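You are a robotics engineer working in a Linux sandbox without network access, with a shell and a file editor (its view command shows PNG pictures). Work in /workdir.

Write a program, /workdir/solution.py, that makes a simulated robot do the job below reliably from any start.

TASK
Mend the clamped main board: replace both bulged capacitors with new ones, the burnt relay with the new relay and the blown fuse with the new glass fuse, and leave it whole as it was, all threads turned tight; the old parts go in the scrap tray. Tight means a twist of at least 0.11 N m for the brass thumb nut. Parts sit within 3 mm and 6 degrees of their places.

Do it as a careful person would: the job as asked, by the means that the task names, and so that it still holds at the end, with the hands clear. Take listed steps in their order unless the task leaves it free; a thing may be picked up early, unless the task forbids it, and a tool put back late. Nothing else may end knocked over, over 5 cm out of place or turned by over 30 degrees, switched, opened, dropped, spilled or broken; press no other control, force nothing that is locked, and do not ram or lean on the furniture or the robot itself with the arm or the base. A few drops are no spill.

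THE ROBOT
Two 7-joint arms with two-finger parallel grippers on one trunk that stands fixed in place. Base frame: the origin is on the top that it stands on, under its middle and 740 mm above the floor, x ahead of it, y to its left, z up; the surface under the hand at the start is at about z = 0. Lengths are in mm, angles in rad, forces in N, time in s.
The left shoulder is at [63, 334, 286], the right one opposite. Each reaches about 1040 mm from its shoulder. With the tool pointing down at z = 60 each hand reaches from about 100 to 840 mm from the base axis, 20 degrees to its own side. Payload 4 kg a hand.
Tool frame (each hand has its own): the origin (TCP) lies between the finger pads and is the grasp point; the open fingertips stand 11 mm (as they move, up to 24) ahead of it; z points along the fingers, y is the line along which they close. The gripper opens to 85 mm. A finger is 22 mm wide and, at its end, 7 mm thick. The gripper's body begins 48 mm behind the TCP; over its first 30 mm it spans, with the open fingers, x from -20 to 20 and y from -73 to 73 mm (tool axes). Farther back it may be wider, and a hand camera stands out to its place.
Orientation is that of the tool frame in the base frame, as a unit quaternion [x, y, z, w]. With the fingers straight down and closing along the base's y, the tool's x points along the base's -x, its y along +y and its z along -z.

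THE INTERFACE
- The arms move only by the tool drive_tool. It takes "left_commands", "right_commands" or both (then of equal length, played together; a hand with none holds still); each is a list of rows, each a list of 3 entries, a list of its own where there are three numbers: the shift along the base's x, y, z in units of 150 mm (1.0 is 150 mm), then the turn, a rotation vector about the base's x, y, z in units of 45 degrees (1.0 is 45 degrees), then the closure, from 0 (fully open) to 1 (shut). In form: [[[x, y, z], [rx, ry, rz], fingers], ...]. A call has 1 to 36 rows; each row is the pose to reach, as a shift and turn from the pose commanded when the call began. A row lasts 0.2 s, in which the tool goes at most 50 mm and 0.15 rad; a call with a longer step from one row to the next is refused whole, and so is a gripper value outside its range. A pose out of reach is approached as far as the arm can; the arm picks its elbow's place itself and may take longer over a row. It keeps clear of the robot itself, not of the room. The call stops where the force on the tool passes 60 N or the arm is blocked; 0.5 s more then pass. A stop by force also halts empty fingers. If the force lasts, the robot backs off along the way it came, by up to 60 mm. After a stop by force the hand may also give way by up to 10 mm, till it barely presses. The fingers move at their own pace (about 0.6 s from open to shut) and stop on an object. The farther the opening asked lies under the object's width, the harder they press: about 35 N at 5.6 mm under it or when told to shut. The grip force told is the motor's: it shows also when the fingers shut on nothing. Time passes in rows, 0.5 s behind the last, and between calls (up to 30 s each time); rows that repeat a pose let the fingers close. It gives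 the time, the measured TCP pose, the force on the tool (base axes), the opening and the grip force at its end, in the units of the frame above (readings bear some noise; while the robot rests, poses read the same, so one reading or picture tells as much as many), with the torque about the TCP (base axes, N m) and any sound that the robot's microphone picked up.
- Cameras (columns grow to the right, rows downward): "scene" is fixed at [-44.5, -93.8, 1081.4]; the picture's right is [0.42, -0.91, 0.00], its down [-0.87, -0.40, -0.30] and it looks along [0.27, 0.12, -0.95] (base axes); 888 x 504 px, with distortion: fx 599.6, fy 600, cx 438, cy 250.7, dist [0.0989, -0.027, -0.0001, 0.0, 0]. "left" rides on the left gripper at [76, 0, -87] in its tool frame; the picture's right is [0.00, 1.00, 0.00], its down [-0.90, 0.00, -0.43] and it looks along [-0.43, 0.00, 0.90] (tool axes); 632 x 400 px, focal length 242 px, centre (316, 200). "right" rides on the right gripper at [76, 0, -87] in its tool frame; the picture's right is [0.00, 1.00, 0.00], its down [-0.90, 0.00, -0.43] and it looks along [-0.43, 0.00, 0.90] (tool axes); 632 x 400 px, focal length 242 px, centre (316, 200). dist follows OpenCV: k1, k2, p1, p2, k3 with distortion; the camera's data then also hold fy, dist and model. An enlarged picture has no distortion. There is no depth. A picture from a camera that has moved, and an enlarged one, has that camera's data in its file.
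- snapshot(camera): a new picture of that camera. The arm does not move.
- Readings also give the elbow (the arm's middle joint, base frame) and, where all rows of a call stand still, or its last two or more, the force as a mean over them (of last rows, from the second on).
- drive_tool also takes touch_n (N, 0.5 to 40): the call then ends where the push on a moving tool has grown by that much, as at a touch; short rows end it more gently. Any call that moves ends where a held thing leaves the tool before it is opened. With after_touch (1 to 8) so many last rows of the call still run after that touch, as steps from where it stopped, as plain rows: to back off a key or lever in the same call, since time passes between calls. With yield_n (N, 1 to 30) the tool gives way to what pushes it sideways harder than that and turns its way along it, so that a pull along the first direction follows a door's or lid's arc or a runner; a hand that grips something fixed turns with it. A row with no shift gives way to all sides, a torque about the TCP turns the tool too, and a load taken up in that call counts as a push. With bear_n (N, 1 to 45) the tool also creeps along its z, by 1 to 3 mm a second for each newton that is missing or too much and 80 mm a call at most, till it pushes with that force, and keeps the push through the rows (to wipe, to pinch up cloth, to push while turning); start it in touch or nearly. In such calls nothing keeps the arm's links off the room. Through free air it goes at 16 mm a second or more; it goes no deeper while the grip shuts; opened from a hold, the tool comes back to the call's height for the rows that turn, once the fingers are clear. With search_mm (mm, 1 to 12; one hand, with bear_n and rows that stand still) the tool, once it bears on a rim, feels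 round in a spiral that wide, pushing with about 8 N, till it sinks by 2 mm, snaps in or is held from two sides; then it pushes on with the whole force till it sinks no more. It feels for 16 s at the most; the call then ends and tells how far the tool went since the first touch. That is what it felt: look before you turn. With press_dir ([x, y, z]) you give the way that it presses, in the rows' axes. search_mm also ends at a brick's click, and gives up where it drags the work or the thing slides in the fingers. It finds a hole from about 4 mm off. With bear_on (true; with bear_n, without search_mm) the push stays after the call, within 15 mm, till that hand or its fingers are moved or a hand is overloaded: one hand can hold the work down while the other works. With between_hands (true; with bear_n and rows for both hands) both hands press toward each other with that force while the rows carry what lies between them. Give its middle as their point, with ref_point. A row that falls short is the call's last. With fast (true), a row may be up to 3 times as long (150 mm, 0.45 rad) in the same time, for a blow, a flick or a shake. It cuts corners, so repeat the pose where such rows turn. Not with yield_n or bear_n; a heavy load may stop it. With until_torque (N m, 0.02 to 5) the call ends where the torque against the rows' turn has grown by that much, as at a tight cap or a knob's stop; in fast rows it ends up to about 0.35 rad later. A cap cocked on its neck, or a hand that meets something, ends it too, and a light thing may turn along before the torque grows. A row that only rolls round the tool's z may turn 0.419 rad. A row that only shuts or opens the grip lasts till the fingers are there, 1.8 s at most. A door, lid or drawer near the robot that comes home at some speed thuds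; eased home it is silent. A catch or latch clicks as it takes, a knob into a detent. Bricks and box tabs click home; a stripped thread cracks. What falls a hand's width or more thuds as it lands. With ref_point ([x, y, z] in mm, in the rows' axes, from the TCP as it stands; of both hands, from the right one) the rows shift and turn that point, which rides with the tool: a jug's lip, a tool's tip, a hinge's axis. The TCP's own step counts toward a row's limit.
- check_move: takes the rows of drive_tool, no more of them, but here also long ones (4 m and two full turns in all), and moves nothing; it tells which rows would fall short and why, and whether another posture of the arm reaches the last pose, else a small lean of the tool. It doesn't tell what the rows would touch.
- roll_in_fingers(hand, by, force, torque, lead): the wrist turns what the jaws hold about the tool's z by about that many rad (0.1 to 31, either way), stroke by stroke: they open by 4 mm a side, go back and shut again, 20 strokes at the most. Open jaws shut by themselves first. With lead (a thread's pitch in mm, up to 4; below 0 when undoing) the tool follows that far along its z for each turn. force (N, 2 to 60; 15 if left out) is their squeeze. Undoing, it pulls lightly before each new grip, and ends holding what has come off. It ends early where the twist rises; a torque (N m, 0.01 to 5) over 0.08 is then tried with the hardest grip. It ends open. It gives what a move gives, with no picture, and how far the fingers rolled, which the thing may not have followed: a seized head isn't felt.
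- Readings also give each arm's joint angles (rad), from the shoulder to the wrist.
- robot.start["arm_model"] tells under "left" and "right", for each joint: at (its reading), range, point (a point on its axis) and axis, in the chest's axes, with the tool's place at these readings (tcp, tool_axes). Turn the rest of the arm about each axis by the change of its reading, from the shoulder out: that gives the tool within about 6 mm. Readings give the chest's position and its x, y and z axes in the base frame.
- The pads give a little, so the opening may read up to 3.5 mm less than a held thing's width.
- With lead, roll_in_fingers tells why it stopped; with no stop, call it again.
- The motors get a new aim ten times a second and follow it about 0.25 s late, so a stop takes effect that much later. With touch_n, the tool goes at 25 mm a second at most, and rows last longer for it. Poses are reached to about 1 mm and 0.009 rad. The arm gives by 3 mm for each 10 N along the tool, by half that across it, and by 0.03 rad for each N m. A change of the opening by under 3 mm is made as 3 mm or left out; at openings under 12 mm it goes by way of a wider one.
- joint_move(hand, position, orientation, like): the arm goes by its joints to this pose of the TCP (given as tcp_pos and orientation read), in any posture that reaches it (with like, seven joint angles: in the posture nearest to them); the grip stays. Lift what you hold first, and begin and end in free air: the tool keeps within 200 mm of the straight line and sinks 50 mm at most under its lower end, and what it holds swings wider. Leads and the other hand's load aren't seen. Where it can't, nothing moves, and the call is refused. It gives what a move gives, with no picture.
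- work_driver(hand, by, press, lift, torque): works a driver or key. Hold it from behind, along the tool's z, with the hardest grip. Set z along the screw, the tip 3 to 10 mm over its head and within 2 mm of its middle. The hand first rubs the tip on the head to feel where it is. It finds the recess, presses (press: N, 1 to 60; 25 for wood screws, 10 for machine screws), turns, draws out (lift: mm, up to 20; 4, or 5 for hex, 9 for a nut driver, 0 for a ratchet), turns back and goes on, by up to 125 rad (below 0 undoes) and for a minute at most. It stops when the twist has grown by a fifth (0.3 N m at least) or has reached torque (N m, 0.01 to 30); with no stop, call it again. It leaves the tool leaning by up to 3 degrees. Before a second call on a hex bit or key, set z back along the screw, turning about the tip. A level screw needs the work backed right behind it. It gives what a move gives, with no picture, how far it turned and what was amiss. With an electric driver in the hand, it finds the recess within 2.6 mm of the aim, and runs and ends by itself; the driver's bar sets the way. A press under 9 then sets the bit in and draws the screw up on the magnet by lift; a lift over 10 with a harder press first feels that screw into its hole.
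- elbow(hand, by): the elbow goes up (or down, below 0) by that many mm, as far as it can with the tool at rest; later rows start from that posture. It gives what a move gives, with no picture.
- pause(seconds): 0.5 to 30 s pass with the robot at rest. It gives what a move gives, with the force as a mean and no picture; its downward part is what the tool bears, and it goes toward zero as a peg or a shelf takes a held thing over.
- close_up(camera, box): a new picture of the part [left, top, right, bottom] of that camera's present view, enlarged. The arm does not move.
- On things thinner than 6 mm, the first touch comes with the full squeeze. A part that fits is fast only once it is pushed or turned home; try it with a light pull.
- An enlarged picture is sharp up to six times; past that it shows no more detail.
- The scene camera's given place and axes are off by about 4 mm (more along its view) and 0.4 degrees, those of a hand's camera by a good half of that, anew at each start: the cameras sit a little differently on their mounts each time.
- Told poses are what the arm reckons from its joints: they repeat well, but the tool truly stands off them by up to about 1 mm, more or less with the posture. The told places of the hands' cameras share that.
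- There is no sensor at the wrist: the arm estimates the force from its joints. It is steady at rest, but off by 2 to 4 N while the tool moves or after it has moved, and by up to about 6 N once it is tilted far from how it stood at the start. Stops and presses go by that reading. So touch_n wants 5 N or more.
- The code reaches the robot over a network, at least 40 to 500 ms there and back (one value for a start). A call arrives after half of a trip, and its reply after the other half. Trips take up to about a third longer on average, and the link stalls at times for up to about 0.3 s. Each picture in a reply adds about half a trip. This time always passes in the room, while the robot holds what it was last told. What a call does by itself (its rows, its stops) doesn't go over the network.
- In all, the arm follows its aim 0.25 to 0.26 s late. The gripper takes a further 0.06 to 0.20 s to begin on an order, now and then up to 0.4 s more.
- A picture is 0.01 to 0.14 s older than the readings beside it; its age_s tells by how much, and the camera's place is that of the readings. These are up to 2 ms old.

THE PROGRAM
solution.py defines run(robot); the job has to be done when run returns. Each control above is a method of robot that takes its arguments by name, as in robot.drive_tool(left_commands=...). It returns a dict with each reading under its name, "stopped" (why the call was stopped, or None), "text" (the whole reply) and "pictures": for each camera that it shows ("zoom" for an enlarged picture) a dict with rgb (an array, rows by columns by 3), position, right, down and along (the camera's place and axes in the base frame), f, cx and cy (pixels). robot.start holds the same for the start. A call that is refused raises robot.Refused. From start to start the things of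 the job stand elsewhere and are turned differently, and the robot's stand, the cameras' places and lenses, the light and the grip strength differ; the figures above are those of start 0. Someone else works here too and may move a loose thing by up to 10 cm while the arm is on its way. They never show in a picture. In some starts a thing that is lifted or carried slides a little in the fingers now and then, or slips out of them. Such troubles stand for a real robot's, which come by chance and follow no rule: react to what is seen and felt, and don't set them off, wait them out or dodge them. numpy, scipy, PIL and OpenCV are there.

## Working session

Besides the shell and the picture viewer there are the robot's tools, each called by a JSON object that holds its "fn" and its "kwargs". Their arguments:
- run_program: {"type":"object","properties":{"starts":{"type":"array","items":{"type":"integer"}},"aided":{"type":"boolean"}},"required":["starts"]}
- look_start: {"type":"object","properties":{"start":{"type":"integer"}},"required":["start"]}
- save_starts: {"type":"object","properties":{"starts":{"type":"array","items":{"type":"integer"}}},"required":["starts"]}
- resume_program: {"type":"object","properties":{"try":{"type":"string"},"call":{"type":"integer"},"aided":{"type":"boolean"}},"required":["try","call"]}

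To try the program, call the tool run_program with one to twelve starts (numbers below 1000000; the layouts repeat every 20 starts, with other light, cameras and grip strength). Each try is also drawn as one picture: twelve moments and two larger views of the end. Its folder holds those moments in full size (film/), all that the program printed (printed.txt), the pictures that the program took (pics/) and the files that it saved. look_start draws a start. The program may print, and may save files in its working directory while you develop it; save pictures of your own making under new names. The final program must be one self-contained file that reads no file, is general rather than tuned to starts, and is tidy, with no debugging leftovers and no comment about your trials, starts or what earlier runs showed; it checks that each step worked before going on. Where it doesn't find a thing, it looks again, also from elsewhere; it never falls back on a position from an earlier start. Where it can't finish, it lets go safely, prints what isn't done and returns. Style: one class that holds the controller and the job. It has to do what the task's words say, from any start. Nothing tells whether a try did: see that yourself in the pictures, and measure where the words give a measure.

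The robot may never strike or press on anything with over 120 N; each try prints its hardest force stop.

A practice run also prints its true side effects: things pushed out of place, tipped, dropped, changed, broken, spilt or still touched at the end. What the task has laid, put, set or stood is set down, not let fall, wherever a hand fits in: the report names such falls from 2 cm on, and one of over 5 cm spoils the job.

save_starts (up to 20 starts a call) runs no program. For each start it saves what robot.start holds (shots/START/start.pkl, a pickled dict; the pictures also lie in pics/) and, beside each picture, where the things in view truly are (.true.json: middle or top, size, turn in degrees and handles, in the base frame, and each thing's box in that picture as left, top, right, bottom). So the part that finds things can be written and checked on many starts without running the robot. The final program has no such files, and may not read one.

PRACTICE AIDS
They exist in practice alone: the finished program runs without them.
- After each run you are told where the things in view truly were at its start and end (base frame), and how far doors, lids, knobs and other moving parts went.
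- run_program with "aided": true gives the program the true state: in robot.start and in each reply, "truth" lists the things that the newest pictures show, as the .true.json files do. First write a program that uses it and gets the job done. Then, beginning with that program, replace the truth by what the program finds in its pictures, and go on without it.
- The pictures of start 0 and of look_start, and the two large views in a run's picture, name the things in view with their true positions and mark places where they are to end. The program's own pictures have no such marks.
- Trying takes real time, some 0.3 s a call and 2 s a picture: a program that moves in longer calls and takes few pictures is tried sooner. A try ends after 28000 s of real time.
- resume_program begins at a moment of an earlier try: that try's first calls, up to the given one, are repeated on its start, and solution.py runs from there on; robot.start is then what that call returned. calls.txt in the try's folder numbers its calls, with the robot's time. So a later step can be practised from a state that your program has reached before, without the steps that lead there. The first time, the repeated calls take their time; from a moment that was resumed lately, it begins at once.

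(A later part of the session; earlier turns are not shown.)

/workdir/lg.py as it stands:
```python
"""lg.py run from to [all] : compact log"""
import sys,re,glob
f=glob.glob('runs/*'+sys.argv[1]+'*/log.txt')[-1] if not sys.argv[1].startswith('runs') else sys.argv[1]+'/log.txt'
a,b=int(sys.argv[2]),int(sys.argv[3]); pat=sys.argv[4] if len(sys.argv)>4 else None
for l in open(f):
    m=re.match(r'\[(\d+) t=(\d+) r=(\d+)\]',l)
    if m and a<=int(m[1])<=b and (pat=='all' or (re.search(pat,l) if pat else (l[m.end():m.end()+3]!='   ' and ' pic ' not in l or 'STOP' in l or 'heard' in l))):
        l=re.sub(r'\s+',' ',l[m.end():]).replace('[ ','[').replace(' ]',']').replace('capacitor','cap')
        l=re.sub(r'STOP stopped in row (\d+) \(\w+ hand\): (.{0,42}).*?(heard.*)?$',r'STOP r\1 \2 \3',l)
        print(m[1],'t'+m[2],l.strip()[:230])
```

```bash
cd /workdir && grep -n "STEP" runs/025_start470/log.txt | cut -c1-120 | tail -8; python3 lg.py 025_start470 470 560 all | cut -c1-170
```

```text
603:[510 t=1048 r=1499] STEP fit new fuse blown fuse
828:[711 t=1422 r=1994] STEP put_cover_on
855:[733 t=1461 r=2058] STEP put_nut_on left nut
890:[764 t=1672 r=2341] STEP put_nut_on right nut
924:[794 t=1884 r=2529] STEP set_down left
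925:[794 t=1884 r=2529] STEP rest left
926:[794 t=1884 r=2529] STEP set_down right
927:[794 t=1884 r=2529] STEP rest right
470 t979 d l 1 hand_over/fetch [327.1 -300.7 98.7] F [-0.2 1. 1.9] Tz -0.37 op 39.5
471 t981 d l 7 hand_over/fetch [339.4 -317.9 85.4] F [0. 2. 2.6] Tz -0.32 op 39.5
472 t982 d l 1 set_fingers/close_on [339.5 -317.7 85.6] F [-0.5 2.1 2.5] Tz -0.17 op 27.9
473 t983 d r 1 set_fingers/hand_over [368.8 -347.2 82.9] F [-1.3 0.9 2.4] Tz 0.02 op 40.1
474 t984 d r 3 hand_over/fetch [397.4 -359.3 128.9] F [-1.3 -0.7 1.2] Tz -0.22 op 40.1
475 t984 pic v111_measure_hold_new_relay
475 t984 hold new relay mid [-0.1 0.3 23.71] d [-0.86 0.3 0.72] [-0.24 -0.02 -0.17] 0.5
476 t987 j r 0 rest/work_with [405.5 -416.9 369.9] F [-0.3 0.3 -1.7] Tz -0.13 op 40.1
477 t994 j l 0 approach/plug_in [239.5 -23.4 175.2] F [0.7 -1.4 0.2] Tz -0.09 op 27.9
478 t995 j l 0 approach/plug_in [239.5 -23.5 127.2] F [0.4 -1.2 0.3] Tz -0.04 op 27.9
479 t995 pic v112_measure_hold_new_relay
479 t995 hold new relay mid [1.26 0.07 23.54] d [1.36 -0.23 -0.17] [0.07 0.34 0.02] 0.48
480 t995 pic v113_find_holes_new_relay
480 t995 holes [239.49 -23.62 35.5] [-0. -0.2 0.]
481 t996 d l 1 plug_in/fit [239.7 -21.9 127.] F [0.1 -1.1 0.2] Tz -0.01 op 27.9
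482 t998 d l 2 press_home/plug_in [239.4 -22.2 81.8] F [0.9 -0.9 0.9] Tz -0.03 op 27.9
483 t1000 d l 9 press_home/plug_in [239.4 -22.1 76.2] F [0.7 2.4 4.7] Tz 0.06 op 27.9
484 t1001 d l 1 press_home/plug_in [239.5 -22. 76.4] F [0. 0.6 1.2] Tz 0.07 op 27.9
485 t1007 d l 30 press_home/plug_in [239.9 -22.1 75.8] F [1.3 2.7 6.9] Tz -0.01 op 27.9
486 t1009 d l 7 press_home/plug_in [239.9 -22. 75.5] F [0.6 3.6 11.2] Tz 0.0 op 27.9
487 t1011 d l 5 press_home/plug_in [239.6 -21.9 73.9] F [-1.1 3.2 12.3] Tz -0.02 op 27.9
488 t1013 d l 7 press_home/plug_in [239.5 -22. 70.7] F [-1.2 3. 14.1] Tz -0.03 op 27.9 heard: snap
489 t1014 d l 1 press_home/plug_in [239.5 -22. 70.7] F [0.3 -0.2 1.2] Tz -0.02 op 27.9
490 t1015 d l 1 set_fingers/release [239.5 -22. 70.6] F [0.7 -0.6 0.7] Tz -0.03 op 37.6
491 t1016 d l 3 release/plug_in [239.8 -22.2 125.8] F [0.6 0.4 0.2] Tz -0.07 op 37.6
491 t1016 STEP scrap blown fuse
492 t1017 d l 1 set_fingers/reach_for [239.7 -22.3 125.5] F [0.6 0.5 0.3] Tz -0.07 op 15.6
493 t1027 j l 0 approach/reach_for [191.5 19.5 162.3] F [0.9 0.9 -1.5] Tz 0.06 op 15.6
494 t1028 j l 0 approach/reach_for [192. 19.9 121.6] F [0.7 -0.5 -0.1] Tz 0.04 op 15.6
494 t1028 glance blown fuse [-0.65 1.96 0.] [-0. -0. -0.27] 0.48
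495 t1029 d l 1 reach_for/take [190.2 21.6 121.6] F [0.6 -0.7 -1.1] Tz 0.04 op 15.6
496 t1030 d l 2 reach_for/take [190.8 21.7 91.6] F [0.5 -2.2 -0.1] Tz 0.08 op 15.6
497 t1032 d l 5 reach_for/take [190.9 21.9 67.2] F [0.8 -0.8 -0.9] Tz 0.09 op 15.6
498 t1033 d l 1 set_fingers/close_on [190.5 22.1 67.] F [1.1 -0.3 1.2] Tz 0.18 op 6.5
499 t1034 d l 4 take/pick_up [190.7 22. 79.8] F [1.4 0.5 -1.7] Tz 0.09 op 6.5 heard: pop
500 t1036 d l 2 take/pick_up [190.9 22.1 121.7] F [0.4 0.2 -2.3] Tz 0.09 op 6.5
501 t1036 pic v114_measure_hold_blown_fuse
501 t1036 hold blown fuse mid [-9.49 0.19 20.93] d [-0.81 0.19 -0.38] [-0.12 0.08 0.17] 0.48
502 t1037 d l 2 convey/approach [190.8 21.7 151.2] F [-0.1 -0.7 -2.] Tz -0.05 op 6.5
503 t1040 d l 15 convey/approach [389.4 281.3 151.2] F [0.4 0.1 0.7] Tz -0.14 op 6.5
504 t1040 pic v115_tray_spots_blown_fuse
504 t1040 tray [368.47 279.16 -0.01] 0.72
505 t1044 d l 6 convey/approach [332.1 306.6 86.8] F [2.4 -0.4 -0.3] Tz 0.07 op 6.5
506 t1044 pic v116_measure_hold_blown_fuse
506 t1044 hold blown fuse mid [-8.42 0.35 21.36] d [1.07 0.16 0.43] [0.18 0.24 0.11] 0.72
507 t1045 d l 2 put/lay_on [332.6 306.7 46.3] F [1.3 -0.3 -0.1] Tz 0.0 op 6.5
508 t1046 d l 4 put/lay_on [333. 306.2 31.1] F [1.2 -1.1 0.7] Tz 0.08 op 6.5
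509 t1047 d l 1 set_fingers/release [332.9 306. 31.] F [1.2 -1.1 0.7] Tz 0.08 op 18.8
510 t1048 d l 3 release/put [332.8 306.4 86.7] F [2.1 -0.6 -0.8] Tz 0.01 op 18.8
510 t1048 STEP fit new fuse blown fuse
511 t1050 d l 1 set_fingers/reach_for [332.9 306.3 86.3] F [2.1 -0.6 -0.8] Tz 0.02 op 14.8
512 t1053 j l 0 approach/reach_for [343.1 310.7 339.] F [1. -1.8 -0.8] Tz -0.08 op 14.8
513 t1059 j l 0 approach/reach_for [393.5 52.5 248.5] F [1.2 -0.6 0.5] Tz -0.05 op 14.8
514 t1064 j l 0 approach/reach_for [193.7 -222.2 346.2] F [0.7 0.5 1.2] Tz -0.23 op 14.8
515 t1068 j l 0 approach/reach_for [193.8 -222. 106.6] F [0.4 0.2 3.4] Tz -0.22 op 14.8
516 t1068 pic v117_glance_new_fuse
516 t1068 glance new fuse [-0.19 1.62 -0.02] [-0.01 0.05 0.66] 0.48
517 t1069 d l 1 reach_for/take [193.4 -220.3 107.4] F [0.5 -0.3 3.1] Tz -0.25 op 14.8
518 t1070 d l 2 reach_for/take [193.7 -220.2 76.9] F [-0.6 0.5 3.8] Tz -0.12 op 14.8
519 t1072 d l 5 reach_for/take [193.2 -220.2 51.4] F [0.5 -0.3 2.2] Tz -0.19 op 14.8
520 t1073 d l 1 set_fingers/close_on [193.1 -220. 51.4] F [0.5 -0.4 2.2] Tz -0.19 op 6.1
521 t1074 d l 4 take/pick_up [193.4 -219.9 65.1] F [1.5 0.1 2.4] Tz -0.38 op 6.1
522 t1075 d l 2 take/pick_up [193.2 -219.9 107.] F [0.9 0.7 0.7] Tz -0.26 op 6.1
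523 t1075 pic v118_measure_hold_new_fuse
523 t1075 hold new fuse mid [-8.14 0.08 20.76] d [-0.04 0.08 -0.05] [0.05 -0.03 0.26] 0.48
524 t1077 j l 0 approach/clip_in [191.9 -220. 196.9] F [1. 0.7 1.1] Tz -0.33 op 6.1
524 t1077 REFUSED joint_move it found no way there; nothing moved
525 t1080 j l 0 approach/clip_in [301.2 -283. 236.9] F [0.2 0.4 2.] Tz -0.33 op 6.1
526 t1083 j l 0 approach/clip_in [367.3 -217.4 194.2] F [1. 0.8 1.8] Tz -0.4 op 6.1
527 t1086 j l 0 approach/clip_in [309. -90.2 143.5] F [0.7 -0.9 -0.3] Tz -0.1 op 6.1
528 t1088 j l 0 approach/clip_in [189.7 21.4 196.] F [1.4 -0.5 -2.] Tz 0.12 op 6.1
529 t1089 j l 0 approach/clip_in [190.9 22.4 121.2] F [-0.1 -0.9 -1.6] Tz -0.09 op 6.1
530 t1089 pic v119_measure_hold_new_fuse
530 t1089 hold new fuse mid [-8.44 0.11 20.79] d [-0.3 0.04 0.03] [0.06 -0.06 -0.05] 0.48
531 t1090 d l 1 clip_in/fit [191. 22.1 121.4] F [-0.1 -0.9 -1.5] Tz -0.1 op 6.1
532 t1091 d l 2 press_home/clip_in [190.6 21.9 75.9] F [0.1 -0.6 -0.8] Tz 0.07 op 6.1
533 t1094 d l 9 press_home/clip_in [190.8 21.9 70.1] F [0.7 0.2 1.8] Tz 0.01 op 6.1
534 t1094 d l 1 press_home/clip_in [190.8 21.9 70.1] F [0.6 0.1 -0.6] Tz 0.0 op 6.1
535 t1101 d l 30 press_home/clip_in [190.8 21.8 69.9] F [-0.2 0.8 6.2] Tz -0.01 op 6.1
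536 t1103 d l 6 press_home/clip_in [190.8 21.5 69.] F [-0.9 0.3 9.8] Tz -0.08 op 6.1
537 t1105 d l 6 press_home/clip_in [190.8 21.4 67.9] F [1.3 -0.1 13.] Tz 0.04 op 6.1
538 t1107 d l 6 press_home/clip_in [190.8 21.3 67.9] F [1. 0.6 17.9] Tz 0.04 op 6.1
539 t1107 d l 1 press_home/clip_in [190.8 21.5 68.] F [1.8 -2.1 -1.9] Tz -0.02 op 6.1
540 t1109 d l 3 clip_in/fit [190.4 22.6 121.8] F [0.5 -1.2 -1.5] Tz -0.05 op 6.1
541 t1109 pic v120_measure_hold_new_fuse
541 t1109 hold new fuse mid [-8.45 -0.26 20.61] d [-0.01 -0.38 -0.18] [0.12 -0.27 -0.2] 0.48
542 t1110 d l 1 clip_in/fit [191.4 22.2 121.2] F [0.3 -1.5 -1.] Tz -0.06 op 6.1
543 t1111 d l 2 press_home/clip_in [191.1 22.3 76.1] F [1.1 -0.5 -0.3] Tz 0.08 op 6.1
544 t1113 d l 9 press_home/clip_in [190.9 22. 70.1] F [0.8 0.8 2.6] Tz 0.03 op 6.1
545 t1114 d l 1 press_home/clip_in [190.9 22. 70.1] F [1. 0.5 0.2] Tz 0.03 op 6.1
546 t1120 d l 30 press_home/clip_in [190.9 21.7 69.5] F [-0.3 0.6 3.6] Tz 0.06 op 6.1
547 t1122 d l 7 press_home/clip_in [190.9 21.7 68.] F [-1.1 2. 8.9] Tz -0.05 op 6.1
548 t1124 d l 7 press_home/clip_in [191. 21.7 67.9] F [-2.9 1.9 15.9] Tz -0.02 op 6.1
549 t1126 d l 5 press_home/clip_in [191. 21.6 67.9] F [-3.2 2.3 18.4] Tz -0.03 op 6.1
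550 t1127 d l 1 press_home/clip_in [191. 21.7 68.] F [-2.7 -0.5 -1.] Tz -0.03 op 6.1
551 t1128 d l 3 clip_in/fit [191.2 21.9 121.7] F [0.7 -1. -2.4] Tz -0.05 op 6.1
552 t1128 pic v121_measure_hold_new_fuse
552 t1128 hold new fuse mid [-8.66 0.2 20.14] d [-0.21 0.46 -0.47] [-0.15 -0.28 0.1] 0.48
553 t1129 d l 1 clip_in/fit [190.8 23.1 121.2] F [-0.2 -0.1 -0.5] Tz 0.0 op 6.1
554 t1130 d l 2 press_home/clip_in [191.3 23.4 75.8] F [0.9 -0.4 -0.5] Tz 0.14 op 6.1
555 t1133 d l 9 press_home/clip_in [190.8 23.5 70.1] F [0.7 0.5 2.1] Tz 0.21 op 6.1
556 t1134 d l 1 press_home/clip_in [190.8 23.5 70.3] F [0.9 -0.1 -2.3] Tz 0.21 op 6.1
557 t1140 d l 30 press_home/clip_in [191. 23. 68.6] F [1. 0.5 3.2] Tz 0.26 op 6.1
558 t1142 d l 8 press_home/clip_in [190.6 22.8 68.] F [1.8 0.5 11.8] Tz 0.27 op 6.1
559 t1144 d l 5 press_home/clip_in [190.6 22.7 67.9] F [1.3 1. 16.6] Tz 0.27 op 6.1
560 t1146 d l 5 press_home/clip_in [190.6 22.7 67.9] F [1.1 1.3 19.] Tz 0.27 op 6.1
```

```bash
cd /workdir && python3 lg.py 025_start470 560 712 "clip_in|TROUBLE|hold|heard|glance|FOUND|lay|close_on" | grep -v "pic v" | awk 'NR%1==0' | cut -c1-150 | grep -v "d l 1 \|d l 2 \|d l 3 \|d l 9 press\|d l 30" | tail -90
```

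```text
560 t1146 d l 5 press_home/clip_in [190.6 22.7 67.9] F [1.1 1.3 19.] Tz 0.27 op 6.1
564 t1148 hold new fuse mid [-8.81 -0.2 19.79] d [-0.15 -0.4 -0.35] [0.18 0.02 -0.12] 0.48
570 t1163 d l 8 press_home/clip_in [190.8 21.3 67.6] F [-0.4 2.4 11.8] Tz 0.02 op 6.1
571 t1164 d l 5 press_home/clip_in [190.8 21.3 67.5] F [-0.7 3.3 16.7] Tz 0.02 op 6.1
572 t1166 d l 5 press_home/clip_in [190.9 21.3 67.5] F [-2.3 2.6 19.1] Tz 0.03 op 6.1
576 t1169 hold new fuse mid [-8.07 0.22 20.02] d [0.74 0.42 0.23] [-0.17 -0.01 0.19] 0.48
582 t1183 d l 7 press_home/clip_in [190.8 21.8 67.8] F [-3.9 -0.1 11.5] Tz 0.01 op 6.1
583 t1184 d l 5 press_home/clip_in [190.8 21.8 67.7] F [-4.3 0.5 16.4] Tz 0.01 op 6.1
584 t1186 d l 5 press_home/clip_in [190.8 21.7 67.7] F [-4.4 0.9 18.7] Tz 0.01 op 6.1
588 t1189 hold new fuse mid [-8.4 0.77 19.75] d [-0.33 0.55 -0.27] [0.22 0.02 -0.08] 0.48
594 t1203 d l 7 press_home/clip_in [190.6 22.6 67.9] F [2.8 0.2 8.8] Tz -0.09 op 6.1
595 t1204 d l 6 press_home/clip_in [190.6 22.6 67.8] F [2.3 1.4 16.3] Tz -0.08 op 6.1
596 t1206 d l 5 press_home/clip_in [190.6 22.6 67.7] F [2.2 1.7 18.8] Tz -0.07 op 6.1
600 t1209 hold new fuse mid [-8.46 -0.1 19.13] d [-0.05 -0.87 -0.62] [-0.09 -0. 0.26] 0.48
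606 t1223 d l 6 press_home/clip_in [191.3 24.1 67.6] F [-3.1 -0.1 11.] Tz 0.09 op 6.1
607 t1224 d l 5 press_home/clip_in [191.3 24.1 67.6] F [-3.5 0.6 15.8] Tz 0.09 op 6.1
608 t1226 d l 5 press_home/clip_in [191.3 24. 67.6] F [-3.6 0.8 18.2] Tz 0.09 op 6.1
612 t1229 hold new fuse mid [-8.12 -0.22 19.37] d [0.34 -0.12 0.24] [0.14 -0.11 -0.2] 0.48
618 t1243 d l 8 press_home/clip_in [190.6 21.6 67.7] F [2.2 -0.2 10.5] Tz 0.09 op 6.1
619 t1244 d l 5 press_home/clip_in [190.6 21.6 67.7] F [1.9 0.5 15.5] Tz 0.08 op 6.1
620 t1246 d l 5 press_home/clip_in [190.6 21.5 67.6] F [1.9 0.9 17.9] Tz 0.09 op 6.1
624 t1249 hold new fuse mid [-7.85 0.14 19.54] d [0.27 0.36 0.17] [-0.19 0.03 0.25] 0.48
630 t1263 d l 8 press_home/clip_in [190.9 21.1 67.3] F [-2.9 -0.1 12.9] Tz 0.03 op 6.1
631 t1265 d l 5 press_home/clip_in [190.9 21.1 67.3] F [-3. 0.2 15.3] Tz 0.03 op 6.1
632 t1266 d l 5 press_home/clip_in [190.9 21.1 67.] F [-3.1 0.5 19.] Tz 0.02 op 6.1
636 t1269 hold new fuse mid [-7.83 0.46 19.18] d [0.02 0.32 -0.36] [0.28 0.17 -0.14] 0.48
642 t1283 d l 8 press_home/clip_in [190.4 23.5 67.2] F [3.1 0.2 11.5] Tz 0.04 op 6.1
643 t1285 d l 5 press_home/clip_in [190.6 23.6 67.] F [2.7 1.1 16.6] Tz 0.04 op 6.1
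644 t1286 d l 5 press_home/clip_in [190.6 23.6 67.] F [2.6 1.3 18.9] Tz 0.04 op 6.1
648 t1294 hold new fuse mid [-7.9 0.63 18.91] d [-0.07 0.17 -0.27] [-0.4 -0.11 0.03] 0.48
650 t1297 d l 5 put/lay_on [144.6 -155.8 27.1] F [1.2 0.4 -0.5] Tz 0.3 op 6.1
652 t1300 TROUBLE RuntimeError('the new fuse does not go into its clips') fit/clip_in
685 t1372 FOUND new fuse [139.81 -151.27 3.17] z [0.71 -0.71 -0.] x [0.71 0.71 -0.]
691 t1391 glance new fuse [0.11 0.82 -0.11] [0.08 -0.09 -0.05] 0.5
698 t1399 hold new fuse mid [-8.52 -0.14 21.79] d [0.83 -0.14 -0.31] [0.3 -0.17 0.16] 0.5
701 t1403 hold new fuse mid [-8.49 -0.01 21.95] d [0.03 0.13 0.16] [-0.06 0.17 0.2] 0.5
707 t1416 d l 7 press_home/clip_in [190.6 20.6 68.2] F [1.6 -0.4 6.3] Tz 0.07 op 6.1 heard: snap
```

```bash
cd /workdir && for s in 460 461 462 463 464 465 466 467 468 469 471; do echo == $s; python3 lg.py 025_start$s 0 2000 "press_home/clip_in|hold new fuse|close_on.*op 6" | tail -10 | cut -c1-130 | awk 'NR==1||NR==2||NR>=5'; done; ls runs/025_start470 | head -30
```

```text
== 460
442 t830 d l 1 set_fingers/close_on [194.2 -220.8 51.8] F [0.7 -0.3 -1.] Tz -0.19 op 6.3
445 t832 hold new fuse mid [-9.03 0.23 20.84] d [-0.03 0.23 -0.31] [-0.04 0.29 -0.] 0.5
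453 t847 d l 9 press_home/clip_in [190.7 21.3 69.9] F [0.8 -1.3 4.5] Tz 0.14 op 5.9
454 t848 d l 1 press_home/clip_in [190.7 21.3 69.9] F [1.2 -1.7 2.2] Tz 0.14 op 5.9
455 t855 d l 30 press_home/clip_in [190.7 21.3 69.6] F [1. -1.1 9.1] Tz 0.12 op 5.9
456 t857 d l 7 press_home/clip_in [190.7 21.4 66.8] F [0.8 -1.4 7.6] Tz 0.17 op 5.9 heard: snap
457 t859 d l 9 press_home/clip_in [190.7 21.3 66.1] F [0.7 -0.2 15.8] Tz 0.19 op 5.9
458 t860 d l 1 press_home/clip_in [190.7 21.4 66.2] F [1.4 -1.9 1.4] Tz 0.18 op 5.9
== 461
413 t961 d l 1 set_fingers/close_on [244.1 -121.6 51.8] F [1. 0.6 0.6] Tz 0.03 op 6.0
416 t964 hold new fuse mid [-8.81 0.41 20.92] d [0.27 0.41 0.16] [-0.07 0.02 -0.05] 0.47
423 t977 d l 9 press_home/clip_in [242.5 122.4 70.7] F [0.7 0.2 3.3] Tz 0.3 op 6.0
424 t978 d l 1 press_home/clip_in [242.5 122.4 70.7] F [0.7 0.3 1.7] Tz 0.29 op 6.0
425 t985 d l 30 press_home/clip_in [242.7 122. 69.4] F [0.4 0.1 6.9] Tz 0.21 op 6.0
426 t987 d l 8 press_home/clip_in [242.5 122.1 66.4] F [-0.4 -1.8 8.1] Tz 0.18 op 6.0 heard: snap
427 t990 d l 9 press_home/clip_in [242.7 121.6 66.] F [-1.2 -1.1 20.9] Tz 0.17 op 6.0
428 t991 d l 1 press_home/clip_in [242.7 121.8 66.3] F [-0.8 -1.4 2.8] Tz 0.14 op 6.0
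== 462
440 t907 d l 1 set_fingers/close_on [143.4 71.9 66.4] F [-1.9 -1.8 0.9] Tz 0.14 op 6.5
465 t946 hold new fuse mid [-8.36 -0.19 20.69] d [-0.13 -0.19 -0.26] [-0.14 -0.1 -0.02] 0.46
473 t964 d l 9 press_home/clip_in [144.6 70.6 70.3] F [-0.2 -1.6 2.6] Tz -0.04 op 5.9
474 t964 d l 1 press_home/clip_in [144.6 70.6 70.8] F [0. -1.7 0.1] Tz -0.05 op 5.9
475 t971 d l 30 press_home/clip_in [144.3 70.5 69.] F [-0.3 -1.5 5.7] Tz -0.01 op 5.9
476 t973 d l 8 press_home/clip_in [144.8 70.3 66.1] F [-1.9 -2.8 8.] Tz -0.01 op 5.9 heard: snap
477 t976 d l 9 press_home/clip_in [144.8 70.3 65.6] F [-1.9 -2. 18.] Tz -0.01 op 5.9
478 t976 d l 1 press_home/clip_in [144.8 70.4 65.8] F [-2.3 -3.7 2.5] Tz -0.03 op 5.9
== 463
387 t872 d l 1 set_fingers/close_on [191.3 71.3 66.8] F [1. -1.3 2.6] Tz -0.21 op 6.3
414 t915 hold new fuse mid [-8.96 0.71 20.73] d [-0.56 0.71 -0.37] [-0.25 -0.1 0.01] 0.48
423 t934 d l 9 press_home/clip_in [191.2 69.9 70.3] F [-0.9 -1.9 6.7] Tz -0.16 op 5.9
424 t935 d l 1 press_home/clip_in [191.2 69.9 70.3] F [-0.6 -2.2 3.6] Tz -0.15 op 5.9
425 t941 d l 30 press_home/clip_in [191.4 70. 69.3] F [-0.7 -1.8 9.3] Tz -0.13 op 5.9
426 t944 d l 7 press_home/clip_in [191.2 69.9 67.] F [-0.5 -1.4 11.4] Tz -0.1 op 5.9 heard: snap
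427 t946 d l 8 press_home/clip_in [191.2 69.9 66.5] F [-0.9 -0.8 21.8] Tz -0.07 op 5.9
428 t947 d l 1 press_home/clip_in [191.3 70. 66.8] F [-0.5 -1.9 4.5] Tz -0.12 op 5.9
== 464
471 t1163 d l 1 set_fingers/close_on [193.9 -220.8 52.7] F [0.4 0.5 1.8] Tz 0.2 op 6.0
474 t1166 hold new fuse mid [-8.71 0.5 21.6] d [0.26 0.5 0.14] [-0. 0.13 0.18] 0.49
483 t1186 d l 9 press_home/clip_in [190.4 20.1 71.4] F [0.6 -1.1 1.6] Tz -0.02 op 6.0
484 t1187 d l 1 press_home/clip_in [190.4 20.1 71.4] F [0.2 -1.4 0.6] Tz -0.06 op 6.0
485 t1194 d l 30 press_home/clip_in [190.6 19.8 70.1] F [-0.3 -0.8 5.1] Tz -0.06 op 6.0
486 t1196 d l 8 press_home/clip_in [190.4 20.1 67.5] F [1.6 -0.7 6.4] Tz -0.05 op 6.0 heard: snap
487 t1199 d l 8 press_home/clip_in [190.4 20. 67.] F [1.1 0.2 15.] Tz -0.08 op 6.0
488 t1200 d l 1 press_home/clip_in [190.4 20.1 67.2] F [2.3 -1.7 0.7] Tz -0.08 op 6.0
== 465
466 t993 d l 1 press_home/clip_in [241.2 20.5 66.9] F [-3. 0.1 0.3] Tz -0.11 op 6.0
468 t994 hold new fuse mid [-7.55 -0.16 21.19] d [0.21 -0.29 -0.04] [0.11 -0.23 -0.13] 0.47
472 t1000 d l 1 press_home/clip_in [241.5 21.2 69.6] F [-5.8 -0.8 0.6] Tz -0.03 op 6.0
473 t1006 d l 30 press_home/clip_in [241.4 21. 68.2] F [-5.8 0.1 4.4] Tz 0.08 op 6.0
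474 t1008 d l 8 press_home/clip_in [241.4 20.6 66.4] F [-6.4 0.1 9.9] Tz 0.03 op 6.0
475 t1010 d l 7 press_home/clip_in [241.5 20.4 65.4] F [-5.2 -0.5 14.2] Tz 0.03 op 6.0
476 t1012 d l 6 press_home/clip_in [241.2 20.6 64.5] F [-5.3 0.4 18.9] Tz 0.09 op 6.0 heard: snap
477 t1013 d l 1 press_home/clip_in [241.2 20.7 64.6] F [-4.1 -2.5 0.1] Tz 0.05 op 6.0
== 466
429 t1021 d l 1 set_fingers/close_on [244.8 -170.4 52.1] F [-1.5 -0.3 0.4] Tz 0.19 op 6.0
432 t1024 hold new fuse mid [-8.72 -0.74 21.32] d [-0.09 -0.74 0.03] [0.1 -0.01 -0.09] 0.48
440 t1044 d l 9 press_home/clip_in [240.8 70.7 70.6] F [-0.4 0.4 1.1] Tz 0.16 op 6.0
441 t1045 d l 1 press_home/clip_in [240.8 71.3 71.1] F [-0.9 0.3 -2.5] Tz 0.04 op 6.0
442 t1052 d l 30 press_home/clip_in [240.8 71. 69.6] F [-0.3 0.5 3.4] Tz 0.19 op 6.0
443 t1054 d l 7 press_home/clip_in [240.8 70.7 66.6] F [-2.9 -2.1 5.5] Tz 0.05 op 6.0 heard: snap
444 t1057 d l 9 press_home/clip_in [240.9 70.8 65.8] F [-3.7 -1.9 15.4] Tz 0.05 op 6.0
445 t1058 d l 1 press_home/clip_in [240.8 70.9 65.9] F [-1.9 -2.1 0.1] Tz 0.1 op 6.0
== 467
415 t886 d l 1 set_fingers/close_on [246.9 -70.2 51.9] F [3.2 -3.2 3.4] Tz 0.03 op 6.5
418 t888 hold new fuse mid [-8.26 0.18 21.14] d [0.05 0.18 -0.13] [0.04 -0.06 0.14] 0.56
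424 t901 d l 9 press_home/clip_in [240.2 170.8 70.5] F [-1.6 -0.3 4.4] Tz -0.32 op 6.5
425 t902 d l 1 press_home/clip_in [240.2 170.9 70.5] F [-1.1 -0.3 1.6] Tz -0.32 op 6.5
426 t908 d l 30 press_home/clip_in [240.1 171. 70.1] F [-1.2 -0.6 6.4] Tz -0.3 op 6.5
427 t910 d l 7 press_home/clip_in [240.1 170.9 67.3] F [-1. 0.3 8.] Tz -0.45 op 6.5 heard: snap
428 t912 d l 9 press_home/clip_in [240.2 170.7 66.7] F [-3.2 -0.3 18.7] Tz -0.39 op 6.5
429 t913 d l 1 press_home/clip_in [240.1 170.9 67.] F [0.8 -1.7 1.9] Tz -0.32 op 6.5
== 468
532 t1079 d l 5 press_home/clip_in [191.1 21.6 67.9] F [0.6 2.1 19.4] Tz 0.11 op 6.0
533 t1080 d l 1 press_home/clip_in [191.1 21.7 68.] F [1.6 0.4 -0.1] Tz 0.11 op 6.0
539 t1086 d l 9 press_home/clip_in [190.8 19.8 69.3] F [1. -0.9 4.] Tz -0.03 op 6.0
540 t1087 d l 1 press_home/clip_in [190.8 19.8 69.3] F [1. -1.3 0.2] Tz -0.05 op 6.0
541 t1094 d l 30 press_home/clip_in [190.8 19.6 68.5] F [1. -0.8 4.3] Tz -0.1 op 6.0
542 t1096 d l 7 press_home/clip_in [191. 20.1 67.1] F [0.7 -0.1 10.6] Tz -0.12 op 6.0
543 t1098 d l 7 press_home/clip_in [190.8 19.8 65.5] F [-0.1 0. 12.1] Tz -0.08 op 6.0 heard: snap
544 t1098 d l 1 press_home/clip_in [190.8 19.9 65.6] F [0.6 -1.2 0.1] Tz -0.07 op 6.0
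== 469
464 t1025 d l 1 set_fingers/close_on [144. -221.2 52.4] F [-2. 1.1 1.5] Tz 0.22 op 6.4
467 t1028 hold new fuse mid [-8.06 0.38 20.55] d [0.55 0.38 -0.54] [0.04 -0.06 0.21] 0.5
474 t1044 d l 9 press_home/clip_in [144.5 20.3 70.] F [-1.1 -0.2 6.] Tz -0.15 op 6.0
475 t1045 d l 1 press_home/clip_in [144.5 20.4 70.2] F [-1.1 -0.8 0.] Tz -0.15 op 6.0
476 t1051 d l 30 press_home/clip_in [144.5 20.2 69.7] F [-1.3 -0.7 6.9] Tz -0.22 op 6.0
477 t1053 d l 6 press_home/clip_in [144.3 19.8 67.1] F [-1.5 -0.8 6.5] Tz -0.23 op 6.0 heard: snap
478 t1055 d l 8 press_home/clip_in [144.6 19.6 66.1] F [-1.2 0.5 15.7] Tz -0.26 op 6.0
479 t1056 d l 1 press_home/clip_in [144.5 19.7 66.3] F [0.9 -2.8 1.5] Tz -0.26 op 6.0
== 471
476 t946 d l 1 set_fingers/close_on [195.2 -170.5 51.8] F [0.5 -1.2 0.8] Tz -0.04 op 6.1
479 t948 hold new fuse mid [-7.82 0.01 20.64] d [0.33 0.01 -0.8] [-0.24 0.03 -0.09] 0.49
489 t967 d l 9 press_home/clip_in [191.1 70.3 70.4] F [2.6 2.8 2.2] Tz 0.38 op 6.1
490 t968 d l 1 press_home/clip_in [191.1 70.3 70.8] F [2.8 2.7 -2.] Tz 0.42 op 6.1
491 t974 d l 30 press_home/clip_in [191. 70.2 70.1] F [2.3 3.5 5.5] Tz 0.38 op 6.1
492 t976 d l 7 press_home/clip_in [190.8 70.3 67.7] F [3. 3.4 7.9] Tz 0.59 op 6.1
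493 t979 d l 8 press_home/clip_in [190.8 70.3 65.8] F [2.4 3.3 13.2] Tz 0.42 op 6.1 heard: snap
494 t979 d l 1 press_home/clip_in [190.8 70.4 66.] F [2.9 2.6 0.4] Tz 0.36 op 6.1
calls.txt
film
film.png
log.txt
pics
printed.txt
solution.py
state_0.pkl
state_122.pkl
state_171.pkl
state_189.pkl
state_194.pkl
state_214.pkl
state_286.pkl
state_304.pkl
state_316.pkl
state_397.pkl
state_417.pkl
state_491.pkl
state_510.pkl
state_653.pkl
state_711.pkl
state_72.pkl
state_733.pkl
state_764.pkl
state_794.pkl
v001_find_board_set_up.pkl
v001_find_board_set_up.png
v002_study_cover_set_up.pkl
v002_study_cover_set_up.png
```

```bash
cd /workdir && cat dev.py; cat mont.py; cat vw.py; cat st.py; python3 lg.py 025_start468 515 545 all | cut -c1-140; python3 lg.py 025_start465 450 477 all | cut -c1-140; ls runs/025_start470/pics | wc -l
```

```text
import contextlib, io, json, pickle, time, base64, zlib, traceback, sys
class Dev(Mender):
    halted=False; tag='x'; done=(); calls=0; npic=0
    def __init__(s,robot,state=None):
        s.t0=time.time(); s.logf=open('log.txt','w'); s.results=[]
        if state is None: super().__init__(robot)
        else:
            s.__dict__.update(state); s.done=list(s.results); s.results=[]
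            class R:
                start=state['start']; Refused=robot.Refused
                def __getattr__(_,k): return getattr(robot,k)
            for p in R.start['pictures'].values(): p['rgb']=np.zeros(p['rgb'],np.uint8)
            s.robot=R()
    def log(s,*a):
        with np.printoptions(precision=2,suppress=True,linewidth=250):
            print(f"[{s.calls} t={s.now['t']:.0f} r={time.time()-s.t0:.0f}]",*a,file=s.logf,flush=True)
    def where(s,n=3):
        f=sys._getframe(2); o=[]
        while f:
            c=f.f_code.co_name
            if c not in('call','play','drive','move_by','glide','swing','travel','look','enlarge','keep','attempt','mend','run','<genexpr>','<listcomp>','wrap') and 'solution' in f.f_code.co_filename+'solution' and hasattr(Mender,c): o.append(c)
            f=f.f_back
        return o[:n]
    def call(s,control,**k):
        j0=s.joints(k['hand']) if 'like' in k else None
        try: r=super().call(control,**k)
        except s.robot.Refused as e: s.log('REFUSED',control,e); raise
        s.calls+=1
        if control=='joint_move' and np.abs(s.joints(k['hand'])-k['like']).max()>.15: s.log('OFFPOSTURE',j0,'->',np.array(k['like']),'got',s.joints(k['hand']))
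        ex=[l for l in r['text'].split('\n') if l and not l.startswith(('t:','left','right','chest','truth'))]
        if control not in('snapshot','close_up'):
            h=k.get('hand') or ('left' if 'left_commands' in k else 'right')
            n=len(k.get(h+'_commands',[]))
            s.log('  ',control[:1],h[0],n,'/'.join(s.where(2)),np.array(r[h+'_tcp_pos']),'F',np.array(r[h+'_wrist_force']),'Tz',r[h+'_wrist_torque'][2],'op',r[h+'_opening'],('STOP '+r['stopped'][:150]) if r['stopped'] else '',*[e[:300] for e in ex if not e.startswith('stopped')])
        return r
    def keep(s,view):
        if view is None: return None
        s.npic+=1; n=f"v{s.npic:03d}_{(s.where(1)+['x'])[0]}_{s.tag}".replace(' ','_')
        cv2.imwrite(n+'.png',view['rgb'][...,::-1])
        d={k:v for k,v in view.items() if k in('camera','told','dist','pose','focal','centre')}
        d.update(tool={h:s.tool(h) for h in OTHER},opening={h:s.opening(h) for h in OTHER},joints={h:s.joints(h) for h in OTHER},held=dict(s.held),things=dict(s.things),board=s.board,truth=s.now.get('truth'),seats=s.seats,bias=s.bias)
        pickle.dump(d,open(n+'.pkl','wb')); s.log('pic',n); return view
    def look(s,c): return s.keep(super().look(c))
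    def enlarge(s,*a,**k): return s.keep(super().enlarge(*a,**k))
    def save(s):
        d={k:v for k,v in s.__dict__.items() if k not in('robot','logf','t0','done')}; d['first_views']=[]
        d['now']={k:v for k,v in s.now.items() if k!='pictures'}
        d['start']={**s.robot.start,'pictures':{c:{**p,'rgb':p['rgb'].shape} for c,p in s.robot.start['pictures'].items()}}
        pickle.dump(d,open(f'state_{s.calls}.pkl','wb'))
    def attempt(s,step,*a):
        if len(s.results)<len(s.done): s.results.append(s.done[len(s.results)]); return s.results[-1]
        if s.halted: return False
        s.save(); s.tag=str(a[0]) if a else step.__name__; s.log('STEP',step.__name__,*a)
        if step.__name__ in STOP: s.halted=True; return False
        def wrap(*a):
            try: return step(*a)
            except Exception as e: s.log('TROUBLE',repr(e),'/'.join(f.name for f in traceback.extract_tb(e.__traceback__)[1:])); raise
        with contextlib.redirect_stdout(io.StringIO()) as o: r=super().attempt(wrap,*a)
        tr=o.getvalue().splitlines()
        if tr: print(step.__name__,s.tag[:12],len(tr),'|'.join(dict.fromkeys(x[9:60] for x in tr))[:150])
        s.results.append(r); return r
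    def back_off(s): super().back_off(); s.save()
    def search(s,n):
        super().search(n); F=s.things[n]; s.log('FOUND',n,middle_of(n,F),'z',F[:3,2],'x',F[:3,0])
    def best_pose(s,v,k,m): r=super().best_pose(v,k,m); s.log('best',k,len(v),m,round(r[1],2)); return r
    def locate(s,v,n,*a,**k): r=super().locate(v,n,*a,**k); s.share=round(float(r[1]),2); return r
    share=0
    def delta(s,n,a,b): return middle_of(n,b)-middle_of(n,a),np.degrees(difference(a,b)[1])
    def measure_hold(s,h):
        n,g=s.held[h]; super().measure_hold(h); G=s.held[h][1]; s.log('hold',n,'mid',middle_of(n,G),'d',*s.delta(n,g,G),s.share)
    def glance(s,h,n):
        a=s.things[n]
        try: super().glance(h,n)
        finally: s.log('glance',n,*s.delta(n,a,s.things[n]),s.share)
    def sight_in_hand(s,l,f,n): r=super().sight_in_hand(l,f,n); s.log('sight',n,*s.delta(n,f,r),s.share); return r
    def shows_stripe(s,n): r=super().shows_stripe(n); s.log('stripe',r,s.share); return r
    def tray_spots(s,h): r=super().tray_spots(h); s.log('tray',s.things['tray'][:3,3],s.share); return r
    def find_holes(s,h,k,seat): r=super().find_holes(h,k,seat); s.log('holes',r[:3,3],r[:3,3]-seat[:3,3]); return r
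STOP=(); STATE=None
def run(robot):
    s=Dev(robot,STATE and pickle.loads(zlib.decompress(base64.b64decode(STATE))))
    try:
        with contextlib.redirect_stdout(io.StringIO()) as o: s.mend()
    except Exception: traceback.print_exc(limit=-3); s.save()
    print('\n'.join(l[:190 if l[:3]!='Not' else 60] for l in o.getvalue().splitlines()))
    print('calls',s.calls,'t',s.now['t'],'real',round(time.time()-s.t0))
import sys
from PIL import Image, ImageDraw
def mont(files,out,cols=2,w=None):
    ims=[Image.open(f).convert('RGB') for f in files]
    if w: ims=[i.resize((w,int(i.height*w/i.width)),Image.LANCZOS) for i in ims]
    W=max(i.width for i in ims);H=max(i.height for i in ims)
    m=Image.new('RGB',(W*cols,H*((len(ims)+cols-1)//cols)))
    for k,(i,f) in enumerate(zip(ims,files)):
        ImageDraw.Draw(i).text((3,3),'/'.join(f.split('/')[-2:]),fill=(255,255,0))
        m.paste(i,((k%cols)*W,(k//cols)*H))
    m.save(out)
if __name__=='__main__':
    a=sys.argv[1:]
    mont(a[3:],a[0],int(a[1]),int(a[2]) or None)
import pickle,cv2,numpy as np,glob,json,os
from job import *
np.set_printoptions(precision=2,suppress=True,linewidth=200)
def mender(folder):
    class R: start=pickle.load(open('shots/0/start.pkl','rb'))
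    m=Mender(R)
    for c in m.cast:
        m.cast[c]=m.colour_cast({'rgb':cv2.imread(f'{folder}/pics/000_{c}.png')[...,::-1]}) if os.path.exists(f'{folder}/pics/000_{c}.png') else m.cast[c]*0
    return m
def load(n,m=None):
    n=n[:-4] if n.endswith(('.png','.pkl')) else n
    m=m or mender(os.path.dirname(n))
    d=pickle.load(open(n+'.pkl','rb')); d['rgb']=cv2.imread(n+'.png')[...,::-1].copy(); d['name']=n; d['tones']=m.tones_of(d['rgb'])-m.cast[d['camera']]; return d
def plane(v,F,u0,u1,w0,w1,res,step=10,gain=1):
    U,W=np.meshgrid(np.arange(u0,u1,res),np.arange(w0,w1,res)); uv=Mender.project(v,carry(F,np.stack([U,W,0*U],-1))).astype(np.float32)
    im=cv2.remap(v['rgb'],uv[...,0],uv[...,1],1); im=np.clip(im.astype(float)*gain,0,255).astype(np.uint8); o=im.copy()
    for k in range(-(-u0//step)*step,u1,step): c=int((k-u0)/res); cv2.line(o,(c,0),(c,9999),(0,255,255),1); cv2.putText(im,str(k),(c,10),0,.33,(255,255,0))
    for k in range(-(-w0//step)*step,w1,step): c=int((k-w0)/res); cv2.line(o,(0,c),(9999,c),(0,255,255),1); cv2.putText(im,str(k),(0,c),0,.33,(255,255,0))
    return cv2.addWeighted(im,.8,o,.2,0)
def grid(ims,cols,out='v/a.png',scale=1):
    h=max(i.shape[0] for i in ims); w=max(i.shape[1] for i in ims); o=np.zeros((-(-len(ims)//cols)*h,cols*w,3),np.uint8)
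    for k,i in enumerate(ims): o[k//cols*h:k//cols*h+i.shape[0],k%cols*w:k%cols*w+i.shape[1]]=i
    if scale!=1: o=cv2.resize(o,None,fx=scale,fy=scale,interpolation=cv2.INTER_AREA)
    cv2.imwrite(out,o[...,::-1])
def dots(im,px,col=(0,255,0),r=1):
    for u in np.reshape(px,(-1,2)): cv2.circle(im,(int(u[0]*16),int(u[1]*16)),r*16,col,-1,cv2.LINE_AA,4)
    return im
def overlay(m,v,kind,F,crop=None,gain=1):
    im=np.clip(v['rgb']*float(gain),0,255).astype(np.uint8).copy(); P,n,s=m.edges_of(v,kind,F); u=m.project(v,carry(F,P)); dots(im,u)
    dots(im,m.project(v,carry(F,[(0,0,-6)])),(255,0,0),3); dots(im,m.project(v,carry(F,[(-BODIES[kind][0],0,BODIES[kind][3])])),(255,0,255),3)
    if crop:
        c=(u.min(0)+u.max(0))/2; r=max(np.ptp(u,axis=0).max()*.62,10); M=np.array([[crop/2/r,0,crop/2-c[0]*crop/2/r],[0,crop/2/r,crop/2-c[1]*crop/2/r]])
        im=cv2.warpAffine(im,M,(crop,crop),flags=cv2.INTER_LINEAR)
    return im
def calibrated(f):
    m=mender(f)
    for h in OTHER:
        V=[load(x,m) for x in sorted(glob.glob(f+f'/v*cal_{h}.png'))]
        if V: G=V[0]['board']@shift(z=COVER_TOP-47.5); m.found=m.calibrate(h,[(v,m.read_dots(v,G)) for v in V],G)
    return m
def loadc(x,m): v=load(x,m); v['pose']=v['told']@m.mount_error.get(v['camera'],np.eye(4)); return v
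def text(im,s): cv2.putText(im,s,(3,12),0,.42,(255,255,0)); return im
def compare(m,v,kind,F,size=150,mid=None):
    eye,rays,col,cnt=m.patch(v,kind,middle_of(kind,F) if mid is None else mid); r=m.render(kind,F,eye,rays)
    return cv2.resize((np.dstack([r,col,col*0+(1-cnt)*.5])*255).astype(np.uint8),(size,size))
def wire(m,v,name,F,col=(0,255,0),im=None,gain=1.6,r=1):
    im=np.clip(v['rgb']*float(gain),0,255).astype(np.uint8).copy() if im is None else im
    ch={**v,'bits':WIREFRAMES[kind_of(name)][1],'kind':kind_of(name),'tinted':True}; w,b,c,s=m.bits_in_sight(ch,F[None])
    return dots(im,m.project(v,carry(F,ch['bits'][b,:3])),col,r)
from vw import *
import time,re
def state(run,call=None,cls=Mender):
    R=glob.glob('runs/*'+run+'*')[-1]; fs={int(f.split('_')[-1][:-4]):f for f in glob.glob(R+'/state_*.pkl')}
    d=pickle.load(open(fs[call or max(fs)],'rb')); m=cls.__new__(cls); m.__dict__.update(d)
    class Rb: start=d['start']; Refused=KeyError
    m.robot=Rb; return m
def blame(m,balls,skip=(),others=None):
    names=[n for n in (*m.solids,*m.things) if n not in skip]; o={}
    for n in names:
        g=m.gaps(balls,[k for k in (*m.solids,*m.things) if k!=n])
        if g.min()<6: o[n]=(round(float(g.min()),1),int(np.unravel_index(g.argmin(),g.shape)[-1]))
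    if others is not None: o['other']=round(float(m.gaps(balls,[*m.solids,*m.things],others).min()),1)
    return o
def why(m,hand,options,width,skip=(),others=None):
    shape=m.hand_shape(width); others=m.body(OTHER[hand]) if others is None else others
    for c,poses in options:
        tr=m.fill_in(np.array([poses])); span=norm(carry(tr,[(0,0,-309)])[:,:,0]-m.arms[hand]['points'][1])
        low,high=m.arms[hand]['range'].T; J,e=m.converge(hand,m.random.uniform(low,high,(200,7)),np.repeat(tr[:,0],200,0),50,inset=.08); J=J[e>.08]
        s=f'{hand} x{poses[-1][:3,0].round(1)} span {span.min():.0f}-{span.max():.0f} hand {blame(m,m.placed(shape,tr[0]),skip,others)} ik {len(J)}'
        if len(J):
            P,e=m.follow(hand,J,np.repeat(tr,len(J),0)); g=m.arm_gaps(hand,P.reshape(-1,7),shape,others)[0].reshape(len(J),-1).min(1); ok=(e>.08)&(g>0); b=np.argmax(np.where(e>.08,g,-99))
            s+=f' ok {ok.sum()} gap {g[b]:.0f} ease {e[b]:.2f}'
            if not ok.any(): s+=str(blame(m,m.arm_shape(m.forward(hand,P[b])[1])[:,5:],(),others))
        print(s)
515 t1044 d l 2 press_home/clip_in [191.3 21.2 75.8] F [0.2 -0.4 -1.3] Tz -0.16 op 6.0
516 t1046 d l 9 press_home/clip_in [191.1 21.2 69.7] F [-0.6 0.9 2.7] Tz -0.32 op 6.0
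517 t1047 d l 1 press_home/clip_in [191.1 21.2 69.7] F [-0.7 0.8 -0.8] Tz -0.33 op 6.0
518 t1054 d l 30 press_home/clip_in [191.2 20.8 68.3] F [-0.8 0.7 4.] Tz -0.38 op 6.0
519 t1056 d l 8 press_home/clip_in [191.2 20.8 67.9] F [-0.1 0.5 11.7] Tz -0.26 op 6.0
520 t1057 d l 5 press_home/clip_in [191.2 20.7 67.8] F [-0.4 0.7 16.6] Tz -0.27 op 6.0
521 t1059 d l 5 press_home/clip_in [191.2 20.7 67.8] F [-0.4 0.8 18.9] Tz -0.25 op 6.0
522 t1060 d l 1 press_home/clip_in [191.2 20.8 67.8] F [0.9 -0.9 -0.5] Tz -0.26 op 6.0
523 t1061 d l 3 clip_in/fit [190.7 21.7 121.4] F [-0.3 1.1 -0.3] Tz -0.35 op 6.0
524 t1061 pic v121_measure_hold_new_fuse
524 t1061 hold new fuse mid [-7.57 -0.15 20.17] d [0.49 -0.16 -0.06] [0.25 -0.16 0.01] 0.45
525 t1062 d l 1 clip_in/fit [190.5 21.6 120.8] F [-0.5 1.3 -0.5] Tz -0.3 op 6.0
526 t1063 d l 2 press_home/clip_in [191. 22.2 75.8] F [1.6 0. -0.4] Tz -0.07 op 6.0
527 t1066 d l 9 press_home/clip_in [191. 21.9 69.5] F [1.8 0.4 3.6] Tz 0.14 op 6.0
528 t1067 d l 1 press_home/clip_in [191. 21.9 69.5] F [1.9 0.4 0.1] Tz 0.13 op 6.0
529 t1073 d l 30 press_home/clip_in [190.9 21.8 68.3] F [1.5 0.5 3.8] Tz 0.12 op 6.0
530 t1075 d l 8 press_home/clip_in [191.1 21.6 67.9] F [1. 1.2 12.] Tz 0.09 op 6.0
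531 t1077 d l 5 press_home/clip_in [191.1 21.6 67.9] F [0.5 2. 16.9] Tz 0.08 op 6.0
532 t1079 d l 5 press_home/clip_in [191.1 21.6 67.9] F [0.6 2.1 19.4] Tz 0.11 op 6.0
533 t1080 d l 1 press_home/clip_in [191.1 21.7 68.] F [1.6 0.4 -0.1] Tz 0.11 op 6.0
534 t1081 d l 3 clip_in/fit [190.7 21.9 121.2] F [2.5 0.1 -0.9] Tz -0.06 op 6.0
535 t1082 d l 1 convey/approach [190. 21.1 120.7] F [2.1 0. -1.1] Tz -0.02 op 6.0
536 t1082 pic v122_measure_hold_new_fuse
536 t1082 hold new fuse mid [-7.37 -0.48 20.17] d [0.19 -0.33 -0.] [0.13 0.05 -0.14] 0.45
537 t1083 d l 1 clip_in/fit [191.2 20.1 120.5] F [2.2 -0.1 -1.6] Tz -0.06 op 6.0
538 t1084 d l 2 press_home/clip_in [191.4 20.5 74.8] F [1. -0.5 -0.6] Tz -0.1 op 6.0
539 t1086 d l 9 press_home/clip_in [190.8 19.8 69.3] F [1. -0.9 4.] Tz -0.03 op 6.0
540 t1087 d l 1 press_home/clip_in [190.8 19.8 69.3] F [1. -1.3 0.2] Tz -0.05 op 6.0
541 t1094 d l 30 press_home/clip_in [190.8 19.6 68.5] F [1. -0.8 4.3] Tz -0.1 op 6.0
542 t1096 d l 7 press_home/clip_in [191. 20.1 67.1] F [0.7 -0.1 10.6] Tz -0.12 op 6.0
543 t1098 d l 7 press_home/clip_in [190.8 19.8 65.5] F [-0.1 0. 12.1] Tz -0.08 op 6.0 heard: snap
544 t1098 d l 1 press_home/clip_in [190.8 19.9 65.6] F [0.6 -1.2 0.1] Tz -0.07 op 6.0
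545 t1100 d l 1 set_fingers/release [190.8 19.9 65.5] F [0.4 -1.5 -0.6] Tz -0.11 op 14.8
450 t960 d l 1 press_home/clip_in [241.3 20.8 69.9] F [-2.9 -1.1 0.8] Tz 0.2 op 6.0
451 t967 d l 30 press_home/clip_in [241.3 20.6 69.5] F [-4.6 -0.8 4.4] Tz 0.11 op 6.0
452 t969 d l 7 press_home/clip_in [241.3 20.6 68.1] F [-5. 0.8 10.9] Tz 0.05 op 6.0
453 t971 d l 7 press_home/clip_in [241.4 20.7 66.8] F [-4.6 2.5 15.1] Tz -0.03 op 6.0
454 t973 d l 6 press_home/clip_in [241.4 20.6 66.4] F [-6.1 2. 21.1] Tz -0.04 op 6.0
455 t974 d l 1 press_home/clip_in [241.5 20.8 66.6] F [-4.6 -0.9 0.9] Tz -0.18 op 6.0
456 t975 d l 3 clip_in/fit [242.4 20.8 122.4] F [-2.2 -0.7 -0.7] Tz -0.18 op 6.0
457 t975 pic v105_measure_hold_new_fuse
457 t975 hold new fuse mid [-7.76 0.13 21.23] d [0.46 0.21 -0.14] [0.08 -0.21 -0.06] 0.47
458 t976 d l 1 clip_in/fit [242.2 20.8 122.1] F [-1.9 -0.7 -1.] Tz -0.19 op 6.0
459 t977 d l 2 press_home/clip_in [241.5 19.7 76.7] F [-1.9 -1.4 -0.7] Tz -0.08 op 6.0
460 t979 d l 9 press_home/clip_in [241.3 20.4 69.6] F [-4.1 -1.8 0.7] Tz -0.16 op 6.0
461 t980 d l 1 press_home/clip_in [241.3 20.4 69.5] F [-4.6 0.2 0.1] Tz -0.14 op 6.0
462 t987 d l 30 press_home/clip_in [241.4 20.2 68.3] F [-3.2 -0.8 4.] Tz -0.06 op 6.0
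463 t989 d l 8 press_home/clip_in [241.3 20.4 66.8] F [-5.5 2. 9.8] Tz 0.0 op 6.0
464 t991 d l 7 press_home/clip_in [241.3 20.4 66.7] F [-6.2 3.1 16.9] Tz 0.0 op 6.0
465 t992 d l 5 press_home/clip_in [241.2 20.4 66.7] F [-4.5 2.2 18.9] Tz 0.0 op 6.0
466 t993 d l 1 press_home/clip_in [241.2 20.5 66.9] F [-3. 0.1 0.3] Tz -0.11 op 6.0
467 t994 d l 3 clip_in/fit [241.9 20.5 121.7] F [-1.1 -1.2 -1.1] Tz -0.21 op 6.0
468 t994 pic v106_measure_hold_new_fuse
468 t994 hold new fuse mid [-7.55 -0.16 21.19] d [0.21 -0.29 -0.04] [0.11 -0.23 -0.13] 0.47
469 t995 d l 1 clip_in/fit [242.5 21.2 121.5] F [-1.4 -1.4 -1.4] Tz -0.12 op 6.0
470 t996 d l 2 press_home/clip_in [242. 21.1 75.7] F [-1.1 -1. 0.] Tz -0.19 op 6.0
471 t999 d l 9 press_home/clip_in [241.5 21.2 69.6] F [-5.9 -0.9 1.7] Tz -0.05 op 6.0
472 t1000 d l 1 press_home/clip_in [241.5 21.2 69.6] F [-5.8 -0.8 0.6] Tz -0.03 op 6.0
473 t1006 d l 30 press_home/clip_in [241.4 21. 68.2] F [-5.8 0.1 4.4] Tz 0.08 op 6.0
474 t1008 d l 8 press_home/clip_in [241.4 20.6 66.4] F [-6.4 0.1 9.9] Tz 0.03 op 6.0
475 t1010 d l 7 press_home/clip_in [241.5 20.4 65.4] F [-5.2 -0.5 14.2] Tz 0.03 op 6.0
476 t1012 d l 6 press_home/clip_in [241.2 20.6 64.5] F [-5.3 0.4 18.9] Tz 0.09 op 6.0 heard: snap
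477 t1013 d l 1 press_home/clip_in [241.2 20.7 64.6] F [-4.1 -2.5 0.1] Tz 0.05 op 6.0
312
```

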